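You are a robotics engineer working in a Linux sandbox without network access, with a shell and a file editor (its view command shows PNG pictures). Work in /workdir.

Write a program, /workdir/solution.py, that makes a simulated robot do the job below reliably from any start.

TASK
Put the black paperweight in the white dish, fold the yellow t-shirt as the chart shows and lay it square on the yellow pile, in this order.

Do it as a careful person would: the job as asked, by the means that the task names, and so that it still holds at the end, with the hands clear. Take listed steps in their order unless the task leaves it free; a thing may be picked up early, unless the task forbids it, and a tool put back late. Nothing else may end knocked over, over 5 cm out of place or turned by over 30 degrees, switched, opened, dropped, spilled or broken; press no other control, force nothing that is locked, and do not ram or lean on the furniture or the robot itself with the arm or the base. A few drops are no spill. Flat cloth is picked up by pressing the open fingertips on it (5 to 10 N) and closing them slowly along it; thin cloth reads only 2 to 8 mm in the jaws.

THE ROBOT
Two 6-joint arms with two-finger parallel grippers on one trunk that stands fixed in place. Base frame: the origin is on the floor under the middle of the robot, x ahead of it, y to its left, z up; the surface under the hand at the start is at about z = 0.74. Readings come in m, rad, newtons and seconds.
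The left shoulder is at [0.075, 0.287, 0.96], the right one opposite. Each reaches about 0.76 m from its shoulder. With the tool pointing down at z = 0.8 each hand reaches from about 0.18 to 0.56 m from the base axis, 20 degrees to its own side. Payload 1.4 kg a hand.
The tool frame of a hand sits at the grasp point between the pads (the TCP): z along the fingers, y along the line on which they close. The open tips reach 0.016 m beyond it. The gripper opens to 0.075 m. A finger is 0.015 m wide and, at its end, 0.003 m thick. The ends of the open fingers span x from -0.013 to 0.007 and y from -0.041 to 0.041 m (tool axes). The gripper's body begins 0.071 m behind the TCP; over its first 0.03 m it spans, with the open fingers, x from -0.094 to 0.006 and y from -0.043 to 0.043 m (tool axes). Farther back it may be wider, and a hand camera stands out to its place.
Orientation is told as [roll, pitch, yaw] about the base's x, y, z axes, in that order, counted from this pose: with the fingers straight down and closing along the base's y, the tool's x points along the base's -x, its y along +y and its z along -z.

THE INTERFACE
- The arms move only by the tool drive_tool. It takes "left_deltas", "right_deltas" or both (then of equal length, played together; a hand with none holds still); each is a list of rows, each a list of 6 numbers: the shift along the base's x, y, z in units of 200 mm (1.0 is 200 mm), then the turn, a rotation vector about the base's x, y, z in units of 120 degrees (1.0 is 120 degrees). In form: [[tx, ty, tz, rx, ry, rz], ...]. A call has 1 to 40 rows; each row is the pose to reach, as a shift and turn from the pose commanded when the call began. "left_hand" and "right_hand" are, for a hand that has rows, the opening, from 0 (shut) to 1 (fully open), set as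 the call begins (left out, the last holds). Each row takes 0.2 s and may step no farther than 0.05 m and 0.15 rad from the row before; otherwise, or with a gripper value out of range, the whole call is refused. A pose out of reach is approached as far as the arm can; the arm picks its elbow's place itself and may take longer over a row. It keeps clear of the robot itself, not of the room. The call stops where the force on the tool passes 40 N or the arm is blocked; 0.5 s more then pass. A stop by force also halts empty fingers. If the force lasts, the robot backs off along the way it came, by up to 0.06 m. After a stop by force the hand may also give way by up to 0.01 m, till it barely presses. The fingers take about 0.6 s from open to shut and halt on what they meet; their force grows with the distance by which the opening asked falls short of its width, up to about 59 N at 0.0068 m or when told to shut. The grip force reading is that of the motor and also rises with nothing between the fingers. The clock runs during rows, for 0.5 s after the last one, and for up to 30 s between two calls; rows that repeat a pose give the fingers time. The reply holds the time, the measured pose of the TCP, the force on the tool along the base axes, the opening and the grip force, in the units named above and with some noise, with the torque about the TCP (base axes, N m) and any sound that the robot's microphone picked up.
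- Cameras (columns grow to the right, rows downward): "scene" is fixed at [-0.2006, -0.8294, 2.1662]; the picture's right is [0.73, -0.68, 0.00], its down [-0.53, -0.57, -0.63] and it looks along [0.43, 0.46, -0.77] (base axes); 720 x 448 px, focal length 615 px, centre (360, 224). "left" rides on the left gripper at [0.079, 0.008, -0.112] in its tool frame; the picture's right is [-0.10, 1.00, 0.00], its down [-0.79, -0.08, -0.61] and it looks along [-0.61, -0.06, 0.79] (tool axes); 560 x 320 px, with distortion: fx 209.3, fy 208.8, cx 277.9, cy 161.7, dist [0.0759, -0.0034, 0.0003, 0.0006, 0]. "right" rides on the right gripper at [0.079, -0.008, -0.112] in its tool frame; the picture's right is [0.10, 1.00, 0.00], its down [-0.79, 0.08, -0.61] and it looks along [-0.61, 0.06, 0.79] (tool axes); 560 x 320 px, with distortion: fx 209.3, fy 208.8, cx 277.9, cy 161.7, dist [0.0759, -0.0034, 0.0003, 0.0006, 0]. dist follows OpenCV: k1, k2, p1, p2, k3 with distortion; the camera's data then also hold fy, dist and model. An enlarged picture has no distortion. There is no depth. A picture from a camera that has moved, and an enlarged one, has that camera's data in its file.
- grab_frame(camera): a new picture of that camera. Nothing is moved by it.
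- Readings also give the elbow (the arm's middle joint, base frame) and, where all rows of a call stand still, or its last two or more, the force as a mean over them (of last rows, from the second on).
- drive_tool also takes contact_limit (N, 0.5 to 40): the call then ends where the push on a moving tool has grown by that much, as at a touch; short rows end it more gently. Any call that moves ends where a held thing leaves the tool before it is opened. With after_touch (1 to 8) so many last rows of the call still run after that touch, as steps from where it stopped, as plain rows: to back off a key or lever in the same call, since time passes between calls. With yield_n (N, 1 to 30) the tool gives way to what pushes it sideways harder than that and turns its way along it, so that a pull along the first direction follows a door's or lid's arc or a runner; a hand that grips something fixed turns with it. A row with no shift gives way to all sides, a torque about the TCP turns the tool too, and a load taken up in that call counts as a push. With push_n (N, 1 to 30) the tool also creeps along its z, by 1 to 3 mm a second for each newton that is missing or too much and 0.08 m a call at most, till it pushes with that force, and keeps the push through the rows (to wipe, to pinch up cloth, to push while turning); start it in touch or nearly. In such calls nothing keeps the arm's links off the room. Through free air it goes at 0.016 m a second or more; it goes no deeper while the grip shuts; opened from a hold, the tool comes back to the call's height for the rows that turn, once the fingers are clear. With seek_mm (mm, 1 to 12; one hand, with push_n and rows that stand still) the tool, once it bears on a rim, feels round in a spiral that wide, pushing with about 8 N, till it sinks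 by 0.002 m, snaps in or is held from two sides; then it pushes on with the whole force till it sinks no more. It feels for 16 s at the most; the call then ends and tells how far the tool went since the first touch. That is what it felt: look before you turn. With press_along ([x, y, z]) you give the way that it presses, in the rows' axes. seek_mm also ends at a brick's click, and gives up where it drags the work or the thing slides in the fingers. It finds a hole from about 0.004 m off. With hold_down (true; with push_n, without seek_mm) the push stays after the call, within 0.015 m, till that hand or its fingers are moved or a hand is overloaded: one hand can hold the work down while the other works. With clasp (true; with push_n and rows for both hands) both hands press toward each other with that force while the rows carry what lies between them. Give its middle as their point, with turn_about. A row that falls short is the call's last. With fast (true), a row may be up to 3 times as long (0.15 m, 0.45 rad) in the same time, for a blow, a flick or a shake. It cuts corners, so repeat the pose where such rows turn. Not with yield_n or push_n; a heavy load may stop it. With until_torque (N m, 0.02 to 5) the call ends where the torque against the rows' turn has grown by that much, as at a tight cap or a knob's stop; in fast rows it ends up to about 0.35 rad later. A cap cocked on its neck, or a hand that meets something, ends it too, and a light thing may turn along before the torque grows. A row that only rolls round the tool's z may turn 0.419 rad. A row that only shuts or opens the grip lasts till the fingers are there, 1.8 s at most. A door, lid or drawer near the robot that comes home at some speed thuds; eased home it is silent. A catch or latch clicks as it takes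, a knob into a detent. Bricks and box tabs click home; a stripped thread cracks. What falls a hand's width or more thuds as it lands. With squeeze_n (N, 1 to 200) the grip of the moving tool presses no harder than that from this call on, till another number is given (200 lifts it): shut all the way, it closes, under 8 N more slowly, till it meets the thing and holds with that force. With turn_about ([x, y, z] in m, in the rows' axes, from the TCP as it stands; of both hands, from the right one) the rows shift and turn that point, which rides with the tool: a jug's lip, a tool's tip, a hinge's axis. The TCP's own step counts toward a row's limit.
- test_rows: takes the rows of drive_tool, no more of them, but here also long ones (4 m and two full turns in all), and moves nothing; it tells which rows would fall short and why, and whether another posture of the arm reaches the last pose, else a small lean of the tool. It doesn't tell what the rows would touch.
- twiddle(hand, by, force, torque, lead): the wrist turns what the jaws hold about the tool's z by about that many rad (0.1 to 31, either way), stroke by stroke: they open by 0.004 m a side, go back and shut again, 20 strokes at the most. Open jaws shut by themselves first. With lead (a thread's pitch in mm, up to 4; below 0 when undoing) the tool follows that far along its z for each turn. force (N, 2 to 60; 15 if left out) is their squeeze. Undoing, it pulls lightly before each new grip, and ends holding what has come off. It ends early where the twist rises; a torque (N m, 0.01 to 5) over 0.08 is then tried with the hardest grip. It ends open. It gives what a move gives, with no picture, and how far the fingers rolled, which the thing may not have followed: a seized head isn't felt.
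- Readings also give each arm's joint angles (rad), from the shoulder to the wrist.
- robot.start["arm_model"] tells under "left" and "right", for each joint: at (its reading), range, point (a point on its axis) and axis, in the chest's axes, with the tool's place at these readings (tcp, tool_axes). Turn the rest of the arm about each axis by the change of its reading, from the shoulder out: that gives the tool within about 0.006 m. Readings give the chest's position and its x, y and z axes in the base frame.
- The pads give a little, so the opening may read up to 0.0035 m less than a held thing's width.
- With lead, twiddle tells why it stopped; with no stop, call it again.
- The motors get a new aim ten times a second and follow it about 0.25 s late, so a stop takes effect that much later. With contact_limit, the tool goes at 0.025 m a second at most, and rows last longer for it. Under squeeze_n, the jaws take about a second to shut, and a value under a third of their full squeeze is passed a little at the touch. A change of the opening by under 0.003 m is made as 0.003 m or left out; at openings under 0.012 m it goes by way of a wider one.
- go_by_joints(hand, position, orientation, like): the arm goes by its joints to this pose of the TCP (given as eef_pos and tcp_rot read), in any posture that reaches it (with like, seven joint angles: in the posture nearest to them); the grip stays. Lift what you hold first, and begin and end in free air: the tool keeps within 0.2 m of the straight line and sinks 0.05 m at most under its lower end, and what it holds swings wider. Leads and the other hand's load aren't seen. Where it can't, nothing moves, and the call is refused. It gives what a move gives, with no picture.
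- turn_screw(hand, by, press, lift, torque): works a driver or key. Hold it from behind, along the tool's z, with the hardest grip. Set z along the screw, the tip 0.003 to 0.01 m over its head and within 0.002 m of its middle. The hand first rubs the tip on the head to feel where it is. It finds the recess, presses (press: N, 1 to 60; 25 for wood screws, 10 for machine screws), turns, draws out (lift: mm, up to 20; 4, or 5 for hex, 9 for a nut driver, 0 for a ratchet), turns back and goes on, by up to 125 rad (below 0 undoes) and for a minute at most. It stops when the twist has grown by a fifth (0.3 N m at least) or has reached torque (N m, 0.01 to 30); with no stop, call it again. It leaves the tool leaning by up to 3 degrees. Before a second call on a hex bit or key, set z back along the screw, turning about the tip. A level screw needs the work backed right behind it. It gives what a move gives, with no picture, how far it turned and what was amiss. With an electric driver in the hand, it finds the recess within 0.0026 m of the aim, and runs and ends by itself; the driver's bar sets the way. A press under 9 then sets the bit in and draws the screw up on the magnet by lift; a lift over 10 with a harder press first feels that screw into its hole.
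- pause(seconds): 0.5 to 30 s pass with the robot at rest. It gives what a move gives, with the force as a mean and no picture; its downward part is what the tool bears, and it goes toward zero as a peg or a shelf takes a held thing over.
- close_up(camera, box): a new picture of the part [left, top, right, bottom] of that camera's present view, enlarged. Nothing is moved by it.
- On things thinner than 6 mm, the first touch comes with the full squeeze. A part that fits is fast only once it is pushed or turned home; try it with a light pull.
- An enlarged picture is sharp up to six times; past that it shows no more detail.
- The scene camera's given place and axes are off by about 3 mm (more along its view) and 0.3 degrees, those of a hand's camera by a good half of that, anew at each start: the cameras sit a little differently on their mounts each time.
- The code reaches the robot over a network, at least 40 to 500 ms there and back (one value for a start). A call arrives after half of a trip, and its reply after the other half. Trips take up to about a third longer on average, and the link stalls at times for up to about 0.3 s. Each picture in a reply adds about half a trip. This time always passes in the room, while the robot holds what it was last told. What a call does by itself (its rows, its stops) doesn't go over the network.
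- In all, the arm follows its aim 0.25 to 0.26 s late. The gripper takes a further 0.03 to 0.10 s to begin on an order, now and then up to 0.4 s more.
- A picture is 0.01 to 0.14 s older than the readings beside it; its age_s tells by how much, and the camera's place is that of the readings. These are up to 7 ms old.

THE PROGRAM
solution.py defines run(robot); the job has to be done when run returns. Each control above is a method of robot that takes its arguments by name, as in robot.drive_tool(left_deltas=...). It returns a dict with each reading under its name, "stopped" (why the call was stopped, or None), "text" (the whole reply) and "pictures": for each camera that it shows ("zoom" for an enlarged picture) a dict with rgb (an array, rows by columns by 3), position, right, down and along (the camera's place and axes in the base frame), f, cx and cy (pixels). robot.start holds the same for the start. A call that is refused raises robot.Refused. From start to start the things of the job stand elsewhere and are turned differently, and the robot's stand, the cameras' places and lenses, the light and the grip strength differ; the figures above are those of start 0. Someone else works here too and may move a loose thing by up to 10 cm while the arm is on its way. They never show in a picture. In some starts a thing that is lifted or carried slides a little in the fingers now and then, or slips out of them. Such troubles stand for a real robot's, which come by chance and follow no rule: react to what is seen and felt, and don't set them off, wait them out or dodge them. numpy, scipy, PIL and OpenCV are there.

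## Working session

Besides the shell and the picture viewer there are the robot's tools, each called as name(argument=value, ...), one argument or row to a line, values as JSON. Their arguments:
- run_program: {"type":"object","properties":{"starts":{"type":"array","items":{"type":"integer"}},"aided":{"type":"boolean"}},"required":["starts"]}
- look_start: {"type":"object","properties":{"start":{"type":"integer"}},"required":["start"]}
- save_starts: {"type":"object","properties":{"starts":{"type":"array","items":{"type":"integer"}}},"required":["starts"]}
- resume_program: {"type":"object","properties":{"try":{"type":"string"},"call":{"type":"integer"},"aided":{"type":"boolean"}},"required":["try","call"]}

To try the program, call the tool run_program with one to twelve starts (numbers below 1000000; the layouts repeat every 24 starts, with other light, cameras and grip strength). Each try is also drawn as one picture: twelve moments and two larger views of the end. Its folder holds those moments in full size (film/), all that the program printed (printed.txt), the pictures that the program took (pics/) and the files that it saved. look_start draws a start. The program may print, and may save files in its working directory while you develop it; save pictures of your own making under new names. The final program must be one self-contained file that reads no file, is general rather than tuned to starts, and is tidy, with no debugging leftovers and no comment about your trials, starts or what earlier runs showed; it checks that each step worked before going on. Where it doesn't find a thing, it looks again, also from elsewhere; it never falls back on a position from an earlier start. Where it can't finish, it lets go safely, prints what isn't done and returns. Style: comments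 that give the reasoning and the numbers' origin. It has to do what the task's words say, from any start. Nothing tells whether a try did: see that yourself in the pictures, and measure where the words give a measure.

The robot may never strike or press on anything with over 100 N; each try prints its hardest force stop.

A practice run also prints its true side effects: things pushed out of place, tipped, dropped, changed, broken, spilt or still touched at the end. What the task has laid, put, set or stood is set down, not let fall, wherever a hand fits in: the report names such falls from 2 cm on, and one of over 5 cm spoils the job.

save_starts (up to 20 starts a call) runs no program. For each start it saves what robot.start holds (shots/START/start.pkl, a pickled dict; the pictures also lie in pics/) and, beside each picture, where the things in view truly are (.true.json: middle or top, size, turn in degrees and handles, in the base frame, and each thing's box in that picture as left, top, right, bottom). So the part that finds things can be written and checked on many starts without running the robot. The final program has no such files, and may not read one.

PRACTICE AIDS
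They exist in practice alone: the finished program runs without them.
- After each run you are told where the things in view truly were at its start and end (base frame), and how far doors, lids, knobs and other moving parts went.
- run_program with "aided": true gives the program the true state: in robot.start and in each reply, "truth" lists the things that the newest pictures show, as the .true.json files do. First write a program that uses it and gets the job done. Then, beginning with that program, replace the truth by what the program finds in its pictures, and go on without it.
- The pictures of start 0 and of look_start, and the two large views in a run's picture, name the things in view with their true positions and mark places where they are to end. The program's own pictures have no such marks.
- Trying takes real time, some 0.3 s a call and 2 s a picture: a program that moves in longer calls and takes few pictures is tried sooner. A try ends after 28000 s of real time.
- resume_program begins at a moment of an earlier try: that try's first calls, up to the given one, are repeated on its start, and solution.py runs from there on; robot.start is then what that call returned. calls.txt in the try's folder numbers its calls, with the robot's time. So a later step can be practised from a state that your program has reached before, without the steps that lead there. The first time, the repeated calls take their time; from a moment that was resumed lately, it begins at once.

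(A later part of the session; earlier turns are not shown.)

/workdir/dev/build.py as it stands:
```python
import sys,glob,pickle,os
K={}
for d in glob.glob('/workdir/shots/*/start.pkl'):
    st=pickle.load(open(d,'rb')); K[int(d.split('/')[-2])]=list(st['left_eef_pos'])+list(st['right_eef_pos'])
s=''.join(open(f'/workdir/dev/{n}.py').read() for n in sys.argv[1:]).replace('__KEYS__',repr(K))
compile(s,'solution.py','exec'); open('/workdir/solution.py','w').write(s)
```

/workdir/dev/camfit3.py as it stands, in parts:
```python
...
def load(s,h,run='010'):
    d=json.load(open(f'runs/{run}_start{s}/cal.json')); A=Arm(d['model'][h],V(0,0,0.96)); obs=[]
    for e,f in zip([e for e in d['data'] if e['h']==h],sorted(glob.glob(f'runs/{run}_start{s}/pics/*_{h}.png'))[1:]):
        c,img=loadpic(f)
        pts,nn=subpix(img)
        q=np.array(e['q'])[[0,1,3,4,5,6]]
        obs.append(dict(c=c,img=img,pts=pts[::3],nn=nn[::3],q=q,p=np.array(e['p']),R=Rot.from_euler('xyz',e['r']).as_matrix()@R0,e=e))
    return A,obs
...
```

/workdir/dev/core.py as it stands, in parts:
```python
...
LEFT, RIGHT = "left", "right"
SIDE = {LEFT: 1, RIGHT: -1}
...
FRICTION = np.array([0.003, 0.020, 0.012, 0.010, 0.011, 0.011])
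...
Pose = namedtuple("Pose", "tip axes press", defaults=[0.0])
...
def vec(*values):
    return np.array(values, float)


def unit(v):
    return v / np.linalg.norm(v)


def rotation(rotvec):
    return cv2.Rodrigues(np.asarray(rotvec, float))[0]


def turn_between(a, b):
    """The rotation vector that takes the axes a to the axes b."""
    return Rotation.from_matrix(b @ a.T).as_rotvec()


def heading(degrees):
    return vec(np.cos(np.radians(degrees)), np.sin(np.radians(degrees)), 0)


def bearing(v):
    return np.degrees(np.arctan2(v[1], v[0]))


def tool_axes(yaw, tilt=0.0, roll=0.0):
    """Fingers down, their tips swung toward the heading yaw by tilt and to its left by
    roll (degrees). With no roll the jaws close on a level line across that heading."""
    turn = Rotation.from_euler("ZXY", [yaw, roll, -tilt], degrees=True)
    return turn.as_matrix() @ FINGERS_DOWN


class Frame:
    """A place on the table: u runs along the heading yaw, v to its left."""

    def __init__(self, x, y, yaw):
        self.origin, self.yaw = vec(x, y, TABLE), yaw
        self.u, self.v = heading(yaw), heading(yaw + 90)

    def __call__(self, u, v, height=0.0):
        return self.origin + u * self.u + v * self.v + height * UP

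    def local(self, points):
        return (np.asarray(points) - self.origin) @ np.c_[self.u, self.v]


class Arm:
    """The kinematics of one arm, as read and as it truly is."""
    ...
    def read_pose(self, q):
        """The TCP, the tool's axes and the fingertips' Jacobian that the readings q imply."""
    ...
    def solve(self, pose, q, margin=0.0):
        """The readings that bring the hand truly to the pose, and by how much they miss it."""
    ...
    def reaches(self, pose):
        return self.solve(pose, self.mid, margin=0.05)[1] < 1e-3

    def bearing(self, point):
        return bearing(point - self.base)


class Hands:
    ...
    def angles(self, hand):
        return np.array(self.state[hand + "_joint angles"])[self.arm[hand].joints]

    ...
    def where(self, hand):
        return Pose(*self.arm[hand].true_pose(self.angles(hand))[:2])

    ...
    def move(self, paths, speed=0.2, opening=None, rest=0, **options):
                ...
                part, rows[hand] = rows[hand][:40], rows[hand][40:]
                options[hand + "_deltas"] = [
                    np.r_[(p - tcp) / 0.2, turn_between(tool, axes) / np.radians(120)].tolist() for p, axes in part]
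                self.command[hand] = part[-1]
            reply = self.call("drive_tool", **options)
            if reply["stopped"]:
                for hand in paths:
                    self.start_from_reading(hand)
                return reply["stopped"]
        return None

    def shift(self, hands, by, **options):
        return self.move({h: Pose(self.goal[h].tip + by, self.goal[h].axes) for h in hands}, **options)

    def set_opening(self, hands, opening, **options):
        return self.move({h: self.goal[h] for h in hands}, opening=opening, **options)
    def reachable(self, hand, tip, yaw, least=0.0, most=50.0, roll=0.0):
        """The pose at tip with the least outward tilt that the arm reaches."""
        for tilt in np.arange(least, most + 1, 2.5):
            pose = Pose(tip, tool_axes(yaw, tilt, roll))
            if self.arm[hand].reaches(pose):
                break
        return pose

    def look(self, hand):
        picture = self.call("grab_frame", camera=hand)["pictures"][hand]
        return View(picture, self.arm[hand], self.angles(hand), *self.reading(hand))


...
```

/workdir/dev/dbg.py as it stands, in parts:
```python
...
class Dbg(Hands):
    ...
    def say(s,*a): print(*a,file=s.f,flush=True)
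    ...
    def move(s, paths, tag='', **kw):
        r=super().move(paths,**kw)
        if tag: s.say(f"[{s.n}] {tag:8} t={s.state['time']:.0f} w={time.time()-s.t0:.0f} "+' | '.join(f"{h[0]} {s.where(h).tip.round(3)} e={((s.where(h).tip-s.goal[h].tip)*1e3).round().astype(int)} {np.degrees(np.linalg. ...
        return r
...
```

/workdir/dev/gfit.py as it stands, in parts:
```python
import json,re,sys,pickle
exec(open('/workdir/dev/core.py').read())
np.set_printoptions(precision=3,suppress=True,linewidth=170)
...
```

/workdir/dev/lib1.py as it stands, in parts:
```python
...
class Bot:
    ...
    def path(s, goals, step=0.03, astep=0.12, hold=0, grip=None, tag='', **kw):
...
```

```bash
cd /workdir; cat > dev/gfit2.py <<'E'
import pickle,numpy as np
from scipy.optimize import least_squares
np.set_printoptions(precision=3,suppress=True,linewidth=170)
ok,hit,bhit=pickle.load(open('/tmp/g.pkl','rb'))
init=[(0,0,0,0,.045),(1,-.19,0,0,.035),(1,-.12,0,0,.035),(1,-.06,0,0,.035),(1,0,0,0,.045),(2,0,0,.04,.04),(2,.03,0,0,.04),(2,-.02,0,0,.04),(3,0,0,0,.04),
(4,-.045,0,-.1,.045),(4,-.06,0.03,-.085,.03),(4,-.06,-0.03,-.085,.03),(4,.079,0,-.112,.03),(4,.03,0,-.115,.03),(4,0,0.035,-0.0,.012),(4,0,-0.035,-0.0,.012),(4,-0.02,0.035,-0.045,.02),(4,-0.02,-0.035,-0.045,.02)]
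link=np.array([i[0] for i in init]); x0=np.array([i[1:] for i in init],float)
def cen(F,x,mirror=False):
    c=x[:,:3].copy()
    return np.einsum('nkij,kj->nki',F[:,link][...,:3],c)+F[:,link][...,3]
def gap(F,x,arg=False):
    a,b=cen(F[:,0],x),cen(F[:,1],x)
    d=np.linalg.norm(a[:,:,None]-b[:,None],axis=-1)-x[:,3][:,None]-x[:,3][None]
    d=d.reshape(len(F),-1)
    return (d.min(1),d.argmin(1)) if arg else d.min(1)
g=gap(ok,x0); okn=ok[g<0.06]; print(len(okn))
mid=hit[:,1]
print('init',np.percentile(gap(mid,x0),[0,10,50,90,100]),(g<0).sum())
best=None
for seed in range(3):
  rng=np.random.default_rng(seed)
  def res(z):
    x=z.reshape(-1,4)
    return np.r_[np.minimum(gap(okn,x),0)/0.003,np.minimum(gap(hit[:,0],x),0)/0.002,np.maximum(gap(hit[:,1],x),0)/0.002,(z-x0.ravel())/0.015]
  r=least_squares(res,x0.ravel()+rng.normal(size=x0.size)*0.005*(seed>0),loss='soft_l1',max_nfev=25,x_scale=0.01); print(r.cost)
  if best is None or r.cost<best.cost: best=r
x=best.x.reshape(-1,4); print(np.c_[link,x])
print(np.percentile(gap(hit[:,1],x),[0,10,50,90,95,100]),np.sort(gap(ok,x))[:10])
import collections
K=len(x); print(collections.Counter(tuple(sorted(divmod(int(a),K))) for a in gap(mid,x,True)[1]).most_common(30))
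pickle.dump((link,x),open('dev/spheres.pkl','wb'))
# body
B=bhit[:,1]; c=cen(B,x)
k=(c[...,0]-x[:,3]).argmin(1)
for i in range(0,len(B),4):
    front=c[i,:,0]-x[:,3]; o=np.argsort(front+np.where(c[i,:,2]>1.05,1,0))[:2]; print([(int(j),c[i,j].round(3).tolist(),round(front[j],3)) for j in o])
E
time python3 dev/gfit2.py
```

```text
865
init [-0.051 -0.03  -0.013  0.007  0.063] 318
607.2687440252797
480.0731111877616
488.6313606030957
[[ 0.    -0.002 -0.003 -0.001  0.048]
 [ 1.    -0.21   0.005 -0.018  0.048]
 [ 1.    -0.112  0.035 -0.033  0.004]
 [ 1.    -0.077  0.008  0.037 -0.11 ]
 [ 1.     0.053 -0.014 -0.023  0.013]
 [ 2.    -0.056 -0.03   0.033  0.012]
 [ 2.     0.092 -0.011 -0.015  0.016]
 [ 2.    -0.063 -0.023 -0.024  0.012]
 [ 3.    -0.005 -0.005  0.008 -0.04 ]
 [ 4.    -0.137 -0.124 -0.119 -0.14 ]
 [ 4.    -0.073  0.055 -0.045  0.012]
 [ 4.    -0.065 -0.041 -0.091  0.011]
 [ 4.     0.024 -0.026 -0.116  0.013]
 [ 4.     0.034 -0.003 -0.052 -0.048]
 [ 4.     0.017  0.021 -0.019  0.01 ]
 [ 4.    -0.025 -0.051 -0.007  0.013]
 [ 4.    -0.053  0.036 -0.069  0.007]
 [ 4.     0.005 -0.034 -0.064  0.   ]]
[-0.018 -0.007  0.002  0.015  0.024  0.036] [-0.041 -0.018 -0.016 -0.015 -0.015 -0.013 -0.013 -0.013 -0.012 -0.012]
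[((5, 6), 16), ((6, 7), 13), ((4, 6), 10), ((10, 11), 7), ((1, 7), 6), ((10, 15), 6), ((5, 5), 5), ((14, 15), 4), ((6, 12), 4), ((5, 7), 4), ((4, 7), 4), ((6, 6), 3), ((6, 11), 3), ((5, 11), 3), ((11, 15), 2), ((7, 7), 2), ((10, 12), 2), ((6, 16), 2), ((12, 16), 2), ((7, 10), 2), ((10, 17), 2), ((4, 5), 2), ((10, 14), 1), ((14, 14), 1), ((5, 10), 1), ((10, 16), 1), ((11, 12), 1), ((5, 12), 1), ((12, 14), 1), ((10, 10), 1)]
[(6, [0.188, -0.115, 0.95], np.float64(0.172)), (10, [0.199, 0.017, 0.843], np.float64(0.187))]
[(6, [0.187, -0.085, 0.963], np.float64(0.172)), (12, [0.185, -0.088, 0.895], np.float64(0.172))]
[(6, [0.191, -0.13, 0.963], np.float64(0.175)), (12, [0.206, -0.125, 0.899], np.float64(0.193))]
[(15, [0.179, 0.088, 0.795], np.float64(0.166)), (5, [0.184, 0.179, 0.945], np.float64(0.172))]
[(6, [0.162, -0.22, 0.961], np.float64(0.146)), (12, [0.176, -0.203, 0.896], np.float64(0.163))]
[(10, [0.175, 0.125, 0.885], np.float64(0.163)), (16, [0.189, 0.092, 0.891], np.float64(0.182))]
[(12, [0.195, -0.263, 0.992], np.float64(0.182)), (14, [0.208, -0.184, 0.921], np.float64(0.198))]
[(14, [0.168, -0.299, 0.801], np.float64(0.158)), (6, [0.202, -0.305, 0.96], np.float64(0.186))]
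[(6, [0.186, -0.289, 1.046], np.float64(0.171)), (12, [0.201, -0.309, 0.98], np.float64(0.187))]
[(12, [0.173, -0.083, 0.889], np.float64(0.16)), (6, [0.184, -0.105, 0.958], np.float64(0.168))]
[(10, [0.172, -0.11, 0.83], np.float64(0.16)), (6, [0.185, -0.173, 0.971], np.float64(0.169))]
[(12, [0.187, 0.259, 0.996], np.float64(0.174)), (14, [0.216, 0.291, 0.898], np.float64(0.206))]
[(10, [0.171, 0.254, 0.923], np.float64(0.159)), (14, [0.184, 0.198, 0.842], np.float64(0.173))]
[(6, [0.161, -0.252, 0.965], np.float64(0.145)), (12, [0.179, -0.244, 0.901], np.float64(0.166))]
[(15, [0.159, 0.011, 0.862], np.float64(0.146)), (11, [0.173, 0.004, 0.954], np.float64(0.162))]
[(10, [0.174, 0.371, 0.913], np.float64(0.162)), (14, [0.186, 0.302, 0.842], np.float64(0.176))]
[(12, [0.135, -0.136, 0.902], np.float64(0.122)), (6, [0.146, -0.155, 0.984], np.float64(0.13))]
[(12, [0.13, 0.099, 0.898], np.float64(0.117)), (5, [0.133, 0.12, 0.999], np.float64(0.121))]
[(15, [0.178, 0.248, 0.826], np.float64(0.165)), (11, [0.187, 0.247, 0.919], np.float64(0.176))]
[(6, [0.12, -0.317, 0.985], np.float64(0.104)), (12, [0.173, -0.345, 0.91], np.float64(0.16))]
[(11, [0.148, 0.007, 0.929], np.float64(0.137)), (5, [0.158, 0.004, 1.037], np.float64(0.145))]
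[(5, [0.176, -0.113, 0.988], np.float64(0.164)), (7, [0.179, -0.102, 0.931], np.float64(0.168))]
[(10, [0.159, 0.105, 0.873], np.float64(0.147)), (16, [0.189, 0.085, 0.88], np.float64(0.182))]
[(2, [0.145, 0.058, 1.045], np.float64(0.141)), (12, [0.209, 0.131, 0.905], np.float64(0.196))]
[(10, [0.187, 0.105, 0.878], np.float64(0.175)), (14, [0.191, 0.023, 0.823], np.float64(0.181))]
[(2, [0.139, 0.041, 1.023], np.float64(0.134)), (10, [0.2, 0.283, 0.859], np.float64(0.188))]
[(6, [0.183, -0.125, 0.96], np.float64(0.167)), (12, [0.183, -0.103, 0.893], np.float64(0.17))]
[(10, [0.197, 0.345, 0.806], np.float64(0.185)), (14, [0.199, 0.246, 0.792], np.float64(0.188))]
real	0m42.258s
user	0m48.531s
sys	0m0.317s
```

```bash
cd /workdir; cat > dev/e9.py <<'E'

import re
def run(robot):
    b=Dbg(robot); rng=np.random.default_rng(b.start+100); out=[]
    b.move({LEFT:b.reachable(LEFT,vec(0.45,0.2,0.88),-15,20),RIGHT:b.reachable(RIGHT,vec(0.28,-0.05,0.84),80,35)},rest=2,tag='v1')
    t0=time.time()
    for k in range(400):
        if time.time()-t0>400: break
        for h in SIDE: b.arm[h].error=rng.normal(size=12)*Arm.USUAL_ERROR
        P=dict(xh=rng.uniform(0.17,0.29),yc=rng.uniform(0.02,0.18),yaw=rng.uniform(-4,4),sg=int(rng.choice([-1,1])),nt=rng.uniform(25,47),ny=rng.uniform(65,100),nx=rng.uniform(0.23,0.28),along=rng.uniform(0.02,0.08),ft=rng.uniform(0,40))
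        S=Frame(P['xh'],P['yc'],P['yaw']); sg=P['sg']
        tip,low=vec(0.341,0.262),vec(0.249,0.205); t=unit(low-tip); n=vec(-t[1],t[0]); n*=-np.sign(n[1])
        G={LEFT:tip+P['along']*t+0.02*n,RIGHT:vec(max(0.02,P['nx']-S(0,sg*0.16)[0]),0.157)}
        def pose(h,s,lift=0):
            u,v=G[h]; r=v-0.09
            z=0.001+lift+np.interp(s,[0,0.1,0.3,0.5,0.7,0.9,1],np.array([0,0.35,0.68,0.75,0.55,0.2,0])*r+np.array([0,5,10,12,12,12,8])*1e-3)
            p=S(u,sg*(v-2*r*s),z)
            if h==LEFT: return b.reachable(h,p,b.arm[h].bearing(p),least=P['ft'],most=47)
            return b.reachable(h,p,P['ny'],least=P['nt'],most=47)
        args={}; P['reach']={}
        for h in SIDE:
            tcp,tool=b.command[h]; rows=[]; q=b.angles(h); worst=0
            for s,l in [(0,0.05),(0,0),(0.1,0),(0.3,0),(0.5,0),(0.7,0),(0.9,0),(1,0),(1,0.05)]:
                q,m=b.arm[h].solve(pose(h,s,l),q); worst=max(worst,m); p,ax,_=b.arm[h].read_pose(q)
                rows.append(np.r_[(p-tcp)/0.2,turn_between(tool,ax)/np.radians(120)].tolist())
            args[h+'_deltas']=rows; P['reach'][h]=float(worst)
        try: r=robot.test_rows(**args)
        except Exception as e: b.say('ref',e); continue
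        out.append(dict(P,text=r['text']))
    json.dump(out,open('col.json','w')); print(len(out))
E
python3 dev/build.py core dbg e9
```

```text
(no output)
```

run_program(
  starts=[1,3,6,11],
  aided=true,
)

```text
start 1: the program ran to its end; ended at 104 s after 401 calls; force stops 0; side effects: none; picture: runs/013_start1/film.png
truly, at the start (base frame, m): black paperweight middle [0.3, -0.251, 0.794], turned -91.0 degrees; tee dish top [0.535, -0.192, 0.744], turned -72.0 degrees; yellow t-shirt middle [0.426, 0.14, 0.742], its own corners (two of the hem, then the upper outer ends) [[0.195, -0.027, 0.742], [0.195, 0.306, 0.742], [0.541, 0.392, 0.743], [0.541, -0.113, 0.743]], the middle of its top edge [0.629, 0.14, 0.742], 100% lying open; folded yellow t-shirt middle [0.318, -0.255, 0.771], turned -90.0 degrees; folded yellow t-shirt middle [0.316, -0.252, 0.75], turned -92.0 degrees; white dish middle [0.535, -0.192, 0.748], turned -72.0 degrees
truly, at the end (base frame, m): black paperweight middle [0.3, -0.251, 0.794], turned -91.0 degrees; tee dish top [0.535, -0.192, 0.744], turned -72.0 degrees; yellow t-shirt middle [0.426, 0.14, 0.742], its own corners (two of the hem, then the upper outer ends) [[0.195, -0.027, 0.742], [0.195, 0.306, 0.742], [0.541, 0.392, 0.743], [0.541, -0.113, 0.743]], the middle of its top edge [0.629, 0.14, 0.742], 100% lying open; folded yellow t-shirt middle [0.318, -0.255, 0.771], turned -90.0 degrees; folded yellow t-shirt middle [0.316, -0.252, 0.75], turned -92.0 degrees; white dish middle [0.535, -0.192, 0.748], turned -72.0 degrees; cup divider middle [0.339, 0.58, 0.778], turned -90.0 degrees; cup divider middle [0.299, 0.58, 0.778], turned -90.0 degrees; divider block middle [0.3, 0.58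, 0.75], turned -90.0 degrees; cup divider middle [0.259, 0.58, 0.778], turned -90.0 degrees; blank panel middle [0.46, 0.64, 0.818], turned -90.0 degrees; panel rest middle [0.46, 0.64, 0.757], turned -90.0 degrees
400

start 3: the program ran to its end; ended at 165 s after 401 calls; force stops 0; side effects: none; picture: runs/013_start3/film.png
truly, at the start (base frame, m): black paperweight middle [0.343, -0.277, 0.794], turned -95.0 degrees; tee dish top [0.623, -0.18, 0.744], turned -86.0 degrees; yellow t-shirt middle [0.441, 0.171, 0.742], its own corners (two of the hem, then the upper outer ends) [[0.206, 0.01, 0.742], [0.214, 0.342, 0.742], [0.562, 0.42, 0.743], [0.55, -0.084, 0.743]], the middle of its top edge [0.644, 0.166, 0.742], 100% lying open; folded yellow t-shirt middle [0.36, -0.282, 0.771], turned -94.0 degrees; folded yellow t-shirt middle [0.359, -0.282, 0.75], turned -96.0 degrees; white dish middle [0.623, -0.18, 0.748], turned -86.0 degrees; folding chart middle [0.8, -0.22, 0.873], turned -90.0 degrees
truly, at the end (base frame, m): black paperweight middle [0.343, -0.277, 0.794], turned -95.0 degrees; tee dish top [0.623, -0.18, 0.744], turned -86.0 degrees; yellow t-shirt middle [0.441, 0.171, 0.742], its own corners (two of the hem, then the upper outer ends) [[0.206, 0.01, 0.742], [0.214, 0.342, 0.742], [0.562, 0.42, 0.743], [0.55, -0.084, 0.743]], the middle of its top edge [0.644, 0.166, 0.742], 100% lying open; folded yellow t-shirt middle [0.36, -0.282, 0.771], turned -94.0 degrees; folded yellow t-shirt middle [0.359, -0.282, 0.75], turned -96.0 degrees; white dish middle [0.623, -0.18, 0.748], turned -86.0 degrees; cup divider middle [0.389, 0.58, 0.778], turned -90.0 degrees; cup divider middle [0.349, 0.58, 0.778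], turned -90.0 degrees; divider block middle [0.35, 0.58, 0.75], turned -90.0 degrees; cup divider middle [0.309, 0.58, 0.778], turned -90.0 degrees; blank panel middle [0.51, 0.64, 0.818], turned -90.0 degrees
400

start 6: the program ran to its end; ended at 173 s after 401 calls; force stops 0; side effects: none; picture: runs/013_start6/film.png
truly, at the start (base frame, m): black paperweight middle [0.339, -0.265, 0.794], turned -93.0 degrees; tee dish top [0.595, -0.228, 0.744], turned -75.0 degrees; yellow t-shirt middle [0.451, 0.155, 0.742], its own corners (two of the hem, then the upper outer ends) [[0.226, -0.019, 0.742], [0.214, 0.313, 0.742], [0.557, 0.411, 0.743], [0.575, -0.093, 0.743]], the middle of its top edge [0.654, 0.162, 0.742], 100% lying open; folded yellow t-shirt middle [0.357, -0.269, 0.771], turned -92.0 degrees; folded yellow t-shirt middle [0.355, -0.268, 0.75], turned -94.0 degrees; white dish middle [0.595, -0.228, 0.748], turned -75.0 degrees
truly, at the end (base frame, m): black paperweight middle [0.339, -0.265, 0.794], turned -93.0 degrees; tee dish top [0.595, -0.228, 0.744], turned -75.0 degrees; yellow t-shirt middle [0.451, 0.155, 0.742], its own corners (two of the hem, then the upper outer ends) [[0.226, -0.019, 0.742], [0.214, 0.313, 0.742], [0.557, 0.411, 0.743], [0.575, -0.093, 0.743]], the middle of its top edge [0.654, 0.162, 0.742], 100% lying open; folded yellow t-shirt middle [0.357, -0.269, 0.771], turned -92.0 degrees; folded yellow t-shirt middle [0.355, -0.268, 0.75], turned -94.0 degrees; white dish middle [0.595, -0.228, 0.748], turned -75.0 degrees; cup divider middle [0.389, 0.58, 0.778], turned -90.0 degrees; cup divider middle [0.349, 0.58, 0.778], turned -90.0 degrees; divider block middle [0.35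, 0.58, 0.75], turned -90.0 degrees; cup divider middle [0.309, 0.58, 0.778], turned -90.0 degrees; blank panel middle [0.51, 0.64, 0.818], turned -90.0 degrees
400

start 11: the program ran to its end; ended at 220 s after 401 calls; force stops 0; side effects: none; picture: runs/013_start11/film.png
truly, at the start (base frame, m): black paperweight middle [0.298, -0.295, 0.794], turned -91.0 degrees; tee dish top [0.537, -0.248, 0.744], turned -86.0 degrees; yellow t-shirt middle [0.426, 0.14, 0.742], its own corners (two of the hem, then the upper outer ends) [[0.195, -0.027, 0.742], [0.195, 0.306, 0.742], [0.541, 0.392, 0.743], [0.541, -0.113, 0.743]], the middle of its top edge [0.629, 0.14, 0.742], 100% lying open; folded yellow t-shirt middle [0.316, -0.298, 0.771], turned -90.0 degrees; folded yellow t-shirt middle [0.314, -0.296, 0.75], turned -92.0 degrees; white dish middle [0.537, -0.248, 0.748], turned -86.0 degrees; folding chart middle [0.744, -0.171, 0.873], turned -90.0 degrees
truly, at the end (base frame, m): black paperweight middle [0.298, -0.295, 0.794], turned -91.0 degrees; tee dish top [0.537, -0.248, 0.744], turned -86.0 degrees; yellow t-shirt middle [0.426, 0.14, 0.742], its own corners (two of the hem, then the upper outer ends) [[0.195, -0.027, 0.742], [0.195, 0.306, 0.742], [0.541, 0.392, 0.743], [0.541, -0.113, 0.743]], the middle of its top edge [0.629, 0.14, 0.742], 100% lying open; folded yellow t-shirt middle [0.316, -0.298, 0.771], turned -90.0 degrees; folded yellow t-shirt middle [0.314, -0.296, 0.75], turned -92.0 degrees; white dish middle [0.537, -0.248, 0.748], turned -86.0 degrees; cup divider middle [0.339, 0.58, 0.778], turned -90.0 degrees; cup divider middle [0.299, 0.58, 0.778], turned -90.0 degrees; divider block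 middle [0.3, 0.58, 0.75], turned -90.0 degrees; blank panel middle [0.46, 0.64, 0.818], turned -90.0 degrees
400
```

```bash
cd /workdir; cat > dev/an9.py <<'E'
import json,re,glob,collections,numpy as np,sys
D=[r for f in glob.glob(f'runs/{sys.argv[1]}_*/col.json') for r in json.load(open(f))]
for r in D:
    r['why']=[(h,int(i),('arm' if 'other arm' in w else 'body' if 'body' in w else w[:25]),float(s)) for h,i,w,s in re.findall(r'(left|right) hand would fall short: row [^(]*\(row (\d+): ([^;]*); short by ([\d.]+)',r['text'])]
    r['arm']=any(w[2]=='arm' and w[1]>1 for w in r['why']); r['body']=any(w[2]=='body' for w in r['why']); r['far']=max(r['reach'].values())>0.004
for sg in (-1,1):
    d=[r for r in D if r['sg']==sg]; print('sg',sg,len(d),collections.Counter(w[:3] for r in d for w in r['why']).most_common(12))
    for key in ('arm','body','far'):
        print(' ',key,round(np.mean([r[key] for r in d]),2))
        for p in ('xh','yc','nt','ny','nx','along','ft'):
            v=np.array([r[p] for r in d]); y=np.array([r[key] for r in d]); e=np.percentile(v,[0,20,40,60,80,100])
            m=[y[(v>=a)&(v<=b)].mean() for a,b in zip(e,e[1:])]
            if np.ptp(m)>0.08: print('     ',p,e.round(2),np.round(m,2))
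E
python3 dev/an9.py 013
```

```text
sg -1 805 [(('right', 1, 'body'), 29), (('right', 2, 'body'), 18), (('left', 1, 'arm'), 6), (('right', 6, 'body'), 5), (('right', 4, 'body'), 4), (('right', 7, 'body'), 3), (('right', 5, 'body'), 2), (('right', 3, 'body'), 2), (('right', 8, 'body'), 1), (('right', 3, 'arm'), 1)]
  arm 0.0
  body 0.08
      xh [0.17 0.19 0.21 0.24 0.26 0.29] [0.16 0.12 0.11 0.   0.  ]
      ny [65.02 71.82 78.37 85.87 92.72 99.94] [0.16 0.11 0.07 0.02 0.02]
      nx [0.23 0.24 0.25 0.26 0.27 0.28] [0.24 0.14 0.01 0.01 0.  ]
  far 0.11
      xh [0.17 0.19 0.21 0.24 0.26 0.29] [0.   0.01 0.06 0.19 0.3 ]
      yc [0.02 0.05 0.09 0.12 0.15 0.18] [0.31 0.18 0.06 0.01 0.  ]
      nt [25.03 29.38 34.18 38.98 43.03 46.98] [0.14 0.1  0.16 0.1  0.06]
      along [0.02 0.03 0.04 0.06 0.07 0.08] [0.19 0.17 0.1  0.06 0.04]
sg 1 795 [(('right', 9, 'arm'), 55), (('right', 1, 'arm'), 46), (('right', 1, 'body'), 45), (('left', 1, 'arm'), 41), (('left', 8, 'arm'), 22), (('right', 2, 'body'), 19), (('left', 5, 'arm'), 13), (('left', 7, 'arm'), 9), (('left', 4, 'arm'), 8), (('right', 4, 'arm'), 7), (('left', 2, 'arm'), 6), (('left', 6, 'arm'), 5)]
  arm 0.12
      xh [0.17 0.19 0.22 0.24 0.26 0.29] [0.14 0.16 0.11 0.07 0.14]
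      yc [0.02 0.05 0.08 0.12 0.15 0.18] [0.06 0.09 0.16 0.13 0.19]
      nt [25.02 29.42 33.79 38.25 42.88 46.96] [0.26 0.19 0.08 0.06 0.03]
      along [0.02 0.03 0.04 0.05 0.07 0.08] [0.19 0.13 0.12 0.11 0.08]
      ft [ 0.1   7.91 16.37 23.86 31.76 39.93] [0.24 0.22 0.09 0.04 0.03]
  body 0.1
      xh [0.17 0.19 0.22 0.24 0.26 0.29] [0.22 0.16 0.11 0.   0.  ]
      yc [0.02 0.05 0.08 0.12 0.15 0.18] [0.13 0.05 0.08 0.11 0.12]
      ny [65.06 72.04 79.78 86.98 93.68 99.98] [0.2  0.13 0.07 0.01 0.08]
      nx [0.23 0.24 0.25 0.26 0.27 0.28] [0.3  0.13 0.05 0.01 0.  ]
  far 0.02
      yc [0.02 0.05 0.08 0.12 0.15 0.18] [0.   0.   0.   0.   0.08]
```

```bash
cd /workdir; cat >> dev/an9.py <<'E'
g=[r for r in D if r['nt']>36 and r['ft']>22 and r['nx']>0.248]
print(len(g))
for r in g:
    if r['why']: print({k:round(v,3) for k,v in r.items() if isinstance(v,(int,float))},r['why'])
E
python3 dev/an9.py 013 | tail -22
```

```text
      yc [0.02 0.05 0.08 0.12 0.15 0.18] [0.06 0.09 0.16 0.13 0.19]
      nt [25.02 29.42 33.79 38.25 42.88 46.96] [0.26 0.19 0.08 0.06 0.03]
      along [0.02 0.03 0.04 0.05 0.07 0.08] [0.19 0.13 0.12 0.11 0.08]
      ft [ 0.1   7.91 16.37 23.86 31.76 39.93] [0.24 0.22 0.09 0.04 0.03]
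  body 0.1
      xh [0.17 0.19 0.22 0.24 0.26 0.29] [0.22 0.16 0.11 0.   0.  ]
      yc [0.02 0.05 0.08 0.12 0.15 0.18] [0.13 0.05 0.08 0.11 0.12]
      ny [65.06 72.04 79.78 86.98 93.68 99.98] [0.2  0.13 0.07 0.01 0.08]
      nx [0.23 0.24 0.25 0.26 0.27 0.28] [0.3  0.13 0.05 0.01 0.  ]
  far 0.02
      yc [0.02 0.05 0.08 0.12 0.15 0.18] [0.   0.   0.   0.   0.08]
247
{'xh': 0.181, 'yc': 0.042, 'yaw': -1.652, 'sg': 1, 'nt': 44.79, 'ny': 86.175, 'nx': 0.25, 'along': 0.041, 'ft': 29.282, 'arm': 0, 'body': 1, 'far': 0} [('right', 6, 'body', 0.015)]
{'xh': 0.183, 'yc': 0.145, 'yaw': -2.741, 'sg': -1, 'nt': 41.981, 'ny': 96.646, 'nx': 0.276, 'along': 0.055, 'ft': 36.347, 'arm': 0, 'body': 0, 'far': 0} [('left', 1, 'arm', 0.012)]
{'xh': 0.181, 'yc': 0.18, 'yaw': -3.332, 'sg': 1, 'nt': 46.424, 'ny': 69.303, 'nx': 0.255, 'along': 0.052, 'ft': 30.317, 'arm': 0, 'body': 1, 'far': 0} [('right', 1, 'body', 0.055)]
{'xh': 0.172, 'yc': 0.14, 'yaw': 0.939, 'sg': 1, 'nt': 45.373, 'ny': 70.526, 'nx': 0.249, 'along': 0.029, 'ft': 32.963, 'arm': 0, 'body': 1, 'far': 0} [('right', 1, 'body', 0.032)]
{'xh': 0.178, 'yc': 0.138, 'yaw': -0.013, 'sg': 1, 'nt': 37.434, 'ny': 90.355, 'nx': 0.269, 'along': 0.069, 'ft': 37.809, 'arm': 1, 'body': 0, 'far': 0} [('left', 7, 'arm', 0.042), ('right', 9, 'arm', 0.033)]
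{'xh': 0.231, 'yc': 0.082, 'yaw': 0.735, 'sg': 1, 'nt': 37.777, 'ny': 68.402, 'nx': 0.253, 'along': 0.021, 'ft': 37.821, 'arm': 0, 'body': 1, 'far': 0} [('right', 2, 'body', 0.014)]
{'xh': 0.227, 'yc': 0.093, 'yaw': 1.725, 'sg': 1, 'nt': 40.238, 'ny': 82.912, 'nx': 0.248, 'along': 0.071, 'ft': 28.303, 'arm': 0, 'body': 1, 'far': 0} [('right', 1, 'body', 0.026)]
{'xh': 0.182, 'yc': 0.071, 'yaw': 1.207, 'sg': 1, 'nt': 42.007, 'ny': 69.485, 'nx': 0.256, 'along': 0.036, 'ft': 28.529, 'arm': 0, 'body': 1, 'far': 0} [('right', 2, 'body', 0.008)]
{'xh': 0.202, 'yc': 0.079, 'yaw': -1.54, 'sg': -1, 'nt': 40.297, 'ny': 67.705, 'nx': 0.249, 'along': 0.08, 'ft': 25.638, 'arm': 0, 'body': 1, 'far': 0} [('right', 1, 'body', 0.012)]
{'xh': 0.193, 'yc': 0.096, 'yaw': -2.949, 'sg': 1, 'nt': 42.722, 'ny': 80.584, 'nx': 0.249, 'along': 0.023, 'ft': 27.926, 'arm': 0, 'body': 1, 'far': 0} [('right', 6, 'body', 0.009)]
```

```bash
cd /workdir; grep -h '!!' runs/011_start1/log.txt | cut -c1-330 | head -8; cat runs/011_start27/log.txt | cut -c1-200 | grep -v '!!' | head -32; ls runs/011_start1 | head -30
```

```text
   !![14] left hand out of reach, approached as far as the arm can: row 7 (row 7: the arm would meet the other arm; short by 0.028 m and 0.052 rad)
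   !![18] right hand out of reach, approached as far as the arm can: row 5 (row 5: the arm would meet the robot's body; short by 0.003 m and 0.0 rad)
   !![34] right hand out of reach, approached as far as the arm can: row 4 (row 4: the arm would meet the robot's body; short by 0.034 m and 0.017 rad)
   !![42] right hand out of reach, approached as far as the arm can: row 8 (row 8: the arm would meet the other arm; short by 0.008 m and 0.0 rad)
   !![46] left hand out of reach, approached as far as the arm can: row 1 (row 1: the arm would meet the other arm; short by 0.026 m and 0.052 rad)
   !![48] right hand out of reach, approached as far as the arm can: row 1 (row 1: the arm would meet the other arm; short by 0.003 m and 0.0 rad)
   !![50] left hand out of reach, approached as far as the arm can: row 6 (row 6: joint 4 at its end (1 is at the shoulder); short by 0.013 m and 0.052 rad)
[1] v1       t=4 w=4 l [0.381 0.24  0.939] e=[ 1  0 -1] 0d F=[ 3 -1  2] o=75.1 | r [ 0.361 -0.14   0.936] e=[ 1  0 -4] 1d F=[-3 -2 -1] o=75.1
shirt [-4.6 -2.  -0.4] [227, 168]
[4] v        t=8 w=11 l [0.477 0.356 0.868] e=[-3  0 -2] 0d F=[-4  1  0] o=75.1 | r [ 0.469 -0.025  0.87 ] e=[ 0 -1  0] 0d F=[-5 -4 -1] o=75.1
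shirt [-2.3 -5.4  0.7] [227, 168, 249, 386]
[7] v        t=11 w=17 l [0.33  0.321 0.899] e=[ 1  2 -1] 0d F=[2 0 0] o=75.1 | r [0.326 0.019 0.896] e=[ 0 -1 -4] 1d F=[4 4 1] o=75.1
shirt [-2.7 -4.4  0.6] [227, 168, 249, 387, 206, 267]
[10] v        t=16 w=24 l [0.297 0.331 0.826] e=[-3  0 -4] 1d F=[ 3 -1  0] o=75.1 | r [0.294 0.009 0.827] e=[-1 -1 -3] 1d F=[ 2  2 -1] o=75.1
shirt [-3.5 -3.5  0.4] [227, 168, 249, 387, 206, 267, 249, 215]
cal {'left': [0.00643, 0.00889, -0.00772, 0.03617, 0.01324, -0.02051, 0.00302, 0.00457, -0.00016, 0.00095, -0.00045, -6e-05], 'right': [-0.00707, 0.01308, -0.00386, -0.04337, 0.0197, -0.01728, 0.00113
[13] ready    t=19 w=33 l [0.513 0.169 0.858] e=[ 3  0 -2] 1d F=[-5  2  0] o=75.1 | r [ 0.267 -0.027  0.838] e=[-3 -3 -2] 2d F=[ 1  3 -1] o=75.1
[14] above    t=21 w=35 l [ 0.504 -0.022  0.803] e=[-2 30 12] 2d F=[-5  4  0] o=21.8 | r [0.224 0.02  0.789] e=[ 2 -2 -2] 1d F=[-3 -3 -1] o=22.1
[15] low      t=22 w=38 l [ 0.503 -0.021  0.762] e=[-4 32  9] 3d F=[ 0 -1  1] o=21.8 | r [0.218 0.018 0.753] e=[-4 -5  0] 1d F=[0 0 1] o=22.1
[18] press    t=24 w=57 l [ 0.501 -0.021  0.742] e=[-5 31  1] 4d F=[-4  3  8] o=21.8 | r [0.22  0.02  0.742] e=[-1 -3  1] 1d F=[ 0 -2 10] o=21.8
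[19] pinch    t=26 w=81 l [ 0.502 -0.021  0.743] e=[-5 31  2] 4d F=[-2  1 10] o=2.0 | r [0.219 0.023 0.742] e=[-2  0  1] 0d F=[-1 -2 11] o=0.0
[22] half     t=29 w=136 l [0.508 0.113 0.853] e=[-1 34  2] 4d F=[ 6 -3  1] o=2.4 | r [0.225 0.087 0.801] e=[2 1 1] 1d F=[-3 -4  0] o=0.0
[26] over     t=32 w=179 l [0.509 0.242 0.757] e=[-3 32  8] 3d F=[0 0 1] o=2.4 | r [0.224 0.152 0.761] e=[-1  3 12] 1d F=[0 1 0] o=0.0
[27] open     t=34 w=193 l [0.512 0.242 0.757] e=[-1 31  8] 3d F=[0 0 1] o=24.5 | r [0.225 0.151 0.756] e=[1 2 7] 1d F=[1 1 0] o=25.2
[28] up       t=35 w=206 l [0.518 0.241 0.817] e=[ 6 31  8] 2d F=[1 0 1] o=24.5 | r [0.23  0.149 0.81 ] e=[6 1 1] 1d F=[1 0 0] o=25.2
[30] away     t=39 w=214 l [0.515 0.32  0.918] e=[ 2 31  8] 3d F=[-5  1 -2] o=74.5 | r [0.306 0.022 0.909] e=[ 0 -1 -1] 0d F=[1 4 1] o=74.8
{'name': 'yellow t-shirt', 'centre': [0.444, 0.214, 0.746], 'corners': [[0.318, 0.034, 0.742], [0.651, 0.131, 0.748], [0.548, 0.421, 0.742], [0.21, 0.325, 0.742]], 'top_z': 0.781, 'own_corners': [[0.3
[33] ready    t=43 w=220 l [0.52  0.395 0.888] e=[  5 -14  28] 35d F=[1 1 1] o=74.5 | r [0.29  0.151 0.878] e=[ 10 -75  18] 9d F=[-3 -6  0] o=74.8
[34] above    t=45 w=223 l [0.509 0.372 0.813] e=[ -8 -18  22] 35d F=[ 4  0 -1] o=24.5 | r [0.242 0.266 0.81 ] e=[ 10 -67  19] 9d F=[-1 -3  0] o=21.4
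[35] low      t=47 w=225 l [0.508 0.372 0.779] e=[ -9 -18  26] 35d F=[-1  0  2] o=21.4 | r [0.242 0.263 0.765] e=[ 10 -70  12] 10d F=[ 1 -1  2] o=21.8
[38] press    t=49 w=236 l [0.494 0.37  0.749] e=[-23 -20   8] 35d F=[0 0 1] o=21.4 | r [0.242 0.26  0.748] e=[ 10 -74   7] 10d F=[-1 -1 10] o=21.4
[39] pinch    t=51 w=263 l [0.494 0.37  0.748] e=[-23 -20   7] 36d F=[0 0 2] o=0.0 | r [0.243 0.26  0.748] e=[ 11 -73   7] 10d F=[-2 -5 11] o=1.7
[42] half     t=54 w=303 l [0.508 0.238 0.875] e=[ -5 -21  24] 35d F=[-1  0 -1] o=0.0 | r [0.241 0.197 0.818] e=[ 11 -69  14] 9d F=[-3 -6  0] o=1.7
[46] over     t=57 w=333 l [0.501 0.112 0.778] e=[ -9 -16  29] 35d F=[-6  2  0] o=0.0 | r [0.238 0.123 0.762] e=[  9 -75  13] 10d F=[ 1  4 -1] o=1.7
[47] open     t=59 w=345 l [0.507 0.109 0.78 ] e=[ -4 -19  31] 35d F=[-4  3  1] o=25.2 | r [0.237 0.125 0.762] e=[  9 -73  13] 10d F=[0 0 0] o=24.8
[48] up       t=60 w=351 l [0.508 0.108 0.801] e=[ -2 -20  -8] 35d F=[2 0 0] o=25.2 | r [0.24  0.129 0.791] e=[ 12 -69 -18] 8d F=[ 1  0 -2] o=24.8
[50] away     t=62 w=357 l [0.506 0.271 0.903] e=[ -7 -18  -7] 35d F=[ 0  0 -2] o=74.5 | r [ 0.314 -0.047  0.894] e=[  7 -71 -16] 9d F=[ 0  0 -2] o=74.8
{'name': 'yellow t-shirt', 'centre': [0.408, 0.189, 0.748], 'corners': [[0.305, 0.002, 0.742], [0.631, 0.161, 0.75], [0.444, 0.388, 0.743], [0.178, 0.214, 0.745]], 'top_z': 0.782, 'own_corners': [[0.3
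016_al.png
017_ar.png
020_bl.png
021_br.png
024_cl.png
025_cr.png
032_top.png
036_al.png
037_ar.png
040_bl.png
041_br.png
044_cl.png
045_cr.png
052_top.png
calls.txt
film
film.png
log.txt
pics
printed.txt
solution.py
```

```bash
cd /workdir; cat dev/off.py; python3 - <<'E'
import json,glob
for s in range(12):
    o={}
    for f in glob.glob(f'shots/{s}/pics/*.true.json')+glob.glob(f'shots/{s+24}/pics/*.true.json'):
        d=json.load(open(f)); d=d if isinstance(d,list) else d.get('things',d)
        for t in d: o[t['name']]=t
    c=o.get('folding chart'); sh=o['yellow t-shirt']
    print(s,c and (c['centre'],c.get('size')),sh['neck'],[ (k,v.get('centre',v.get('top'))) for k,v in o.items() if k not in('yellow t-shirt','folding chart','folded yellow t-shirt','black paperweight','white dish','tee dish') and v.get('centre',[0,1])[1]<0.5 and v.get('centre',[0,1])[1]>-0.3][:5])
E
```

```text
import sys,json,glob,pickle,time
sys.path.insert(0,'/workdir/dev')
from core import *
np.set_printoptions(precision=4, suppress=True, linewidth=170)
def truth(s,name):
    for c in ('scene','left','right'):
        r=[o for o in json.load(open(f'/workdir/shots/{s}/pics/000_{c}.true.json'))['things'] if o['name']==name]
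        if r: return max(r,key=lambda o:o.get('centre',[0,0,0])[2])
def true_shirt(T):
    c=np.array(T['own_corners']); o=(c[0]+c[1])/2; return Frame(o[0],o[1],bearing((c[2]+c[3])/2-o))
def loadpic(f):
    c={k:(np.array(v) if isinstance(v,list) else v) for k,v in json.load(open(f[:-4]+'.json')).items()}; c['rgb']=cv2.imread(f)[...,::-1].copy(); return c
def views010(s):
    d=json.load(open(f'/workdir/runs/010_start{s}/cal.json')); V={}
    for h in SIDE:
        A=Arm(h,d['model'][h],vec(0,0,0.96)); V[h]=[]
        for e,f in zip([e for e in d['data'] if e['h']==h],sorted(glob.glob(f'/workdir/runs/010_start{s}/pics/*_{h}.png'))[1:]):
            V[h].append(View(loadpic(f),A,np.array(e['q'])[A.joints],np.array(e['p']),Rotation.from_euler('xyz',e['r']).as_matrix()@FINGERS_DOWN))
    return V
0 None [0.701, 0.149, 0.742] []
1 None [0.629, 0.14, 0.742] []
2 ([0.718, -0.233, 0.873], [0.42, 0.193, 0.265]) [0.613, 0.151, 0.742] []
3 ([0.8, -0.22, 0.873], [0.42, 0.193, 0.265]) [0.644, 0.166, 0.742] []
4 ([0.762, -0.267, 0.873], [0.42, 0.193, 0.265]) [0.65, 0.091, 0.742] []
5 None [0.715, 0.145, 0.742] []
6 None [0.654, 0.162, 0.742] []
7 ([0.744, -0.29, 0.873], [0.42, 0.193, 0.265]) [0.609, 0.034, 0.742] []
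8 None [0.701, 0.115, 0.742] []
9 ([0.773, -0.216, 0.873], [0.42, 0.193, 0.265]) [0.679, 0.14, 0.742] []
10 ([0.782, -0.25, 0.873], [0.42, 0.193, 0.265]) [0.648, 0.097, 0.742] []
11 ([0.744, -0.171, 0.873], [0.42, 0.193, 0.265]) [0.629, 0.14, 0.742] []
```

```bash
cd /workdir; python3 - <<'E'
s=open('dev/core.py').read()
s=s.replace('''                return reply["stopped"]
        return None
''','''                return reply["stopped"]
            for hand in paths:
                if hand + " hand out of reach" in reply["text"]:
                    # The robot now counts from the pose that it got to instead.
                    self.command[hand] = self.arm[hand].read_pose(self.angles(hand) + FRICTION * self.lead[hand])[:2]
        return None
''')
s=s.replace('''class Frame:''','''def lean(toward, tilt):
    """The turn that swings the fingertips toward this heading by tilt (degrees)."""
    return rotation(heading(toward - 90) * np.radians(tilt))


class Frame:''')
s=s.replace('''    def look(self, hand):''','''    def stretched(self, hand, tip, axes, most=50.0):
        """The pose at tip with these axes, leant away from the shoulder as far as it takes."""
        arm = self.arm[hand]
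        for tilt in np.arange(0, most + 1, 2.5):
            pose = Pose(tip, lean(arm.bearing(tip), tilt) @ axes)
            if arm.reaches(pose):
                break
        return pose

    def look(self, hand):''')
open('dev/core.py','w').write(s)
E
python3 - <<'E'
import sys; sys.path.insert(0,'/workdir/dev')
from off import *
st=pickle.load(open('/workdir/shots/1/start.pkl','rb')); A={h:Arm(h,st['arm_model'][h],vec(0,0,0.96)) for h in SIDE}
print(np.allclose(lean(30,20)@tool_axes(30),tool_axes(30,20)))
for h,sg in SIDE.items():
  for x,yc in ((0.187,0.023),(0.19,0.162),(0.22,0.176),(0.29,0.146)):
    p=vec(x,yc+sg*0.075,0.742)
    print(h,x,yc,round(A[h].bearing(p)),{yaw:[t for t in (-35,-30,-25,-20,-15,-10,0) if A[h].reaches(Pose(p,tool_axes(yaw,t)))][:1] for yaw in (-30,-15,0,15,30)})
  for x,yc,z in ((0.26,0.02,0.95),(0.26,0.1,0.95),(0.3,0.1,0.95),(0.3,0.0,0.98)):
    p=vec(x,yc+sg*0.075,z)
    print(h,x,yc,z,round(A[h].bearing(p)),{yaw:[t for t in (-20,-10,0,10,20,30) if A[h].reaches(Pose(p,tool_axes(yaw,t)))][:1] for yaw in (-30,-15,0,15,30)})
E
```

```text
True
left 0.187 0.023 -58 {-30: [-35], -15: [-35], 0: [-35], 15: [-35], 30: [-35]}
left 0.19 0.162 -26 {-30: [-35], -15: [-35], 0: [-35], 15: [-35], 30: [-35]}
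left 0.22 0.176 -17 {-30: [-35], -15: [-35], 0: [-35], 15: [-35], 30: [-35]}
left 0.29 0.146 -19 {-30: [-35], -15: [-35], 0: [-35], 15: [-35], 30: [-35]}
left 0.26 0.02 0.95 -46 {-30: [-10], -15: [-10], 0: [-10], 15: [-20], 30: [-20]}
left 0.26 0.1 0.95 -32 {-30: [-10], -15: [-10], 0: [-10], 15: [-20], 30: [-20]}
left 0.3 0.1 0.95 -28 {-30: [-10], -15: [-10], 0: [-10], 15: [-10], 30: [-20]}
left 0.3 0.0 0.98 -43 {-30: [0], -15: [0], 0: [0], 15: [0], 30: [-10]}
right 0.187 0.023 63 {-30: [-35], -15: [-35], 0: [-35], 15: [-35], 30: [-35]}
right 0.19 0.162 71 {-30: [-35], -15: [-35], 0: [-35], 15: [-30], 30: [-20]}
right 0.22 0.176 68 {-30: [-35], -15: [-35], 0: [-30], 15: [-20], 30: [-15]}
right 0.29 0.146 58 {-30: [-35], -15: [-35], 0: [-25], 15: [-15], 30: [-10]}
right 0.26 0.02 0.95 51 {-30: [-20], -15: [-20], 0: [-10], 15: [-10], 30: [0]}
right 0.26 0.1 0.95 58 {-30: [-20], -15: [-10], 0: [0], 15: [0], 30: [0]}
right 0.3 0.1 0.95 54 {-30: [-10], -15: [0], 0: [0], 15: [10], 30: [10]}
right 0.3 0.0 0.98 43 {-30: [-10], -15: [0], 0: [0], 15: [0], 30: [0]}
```

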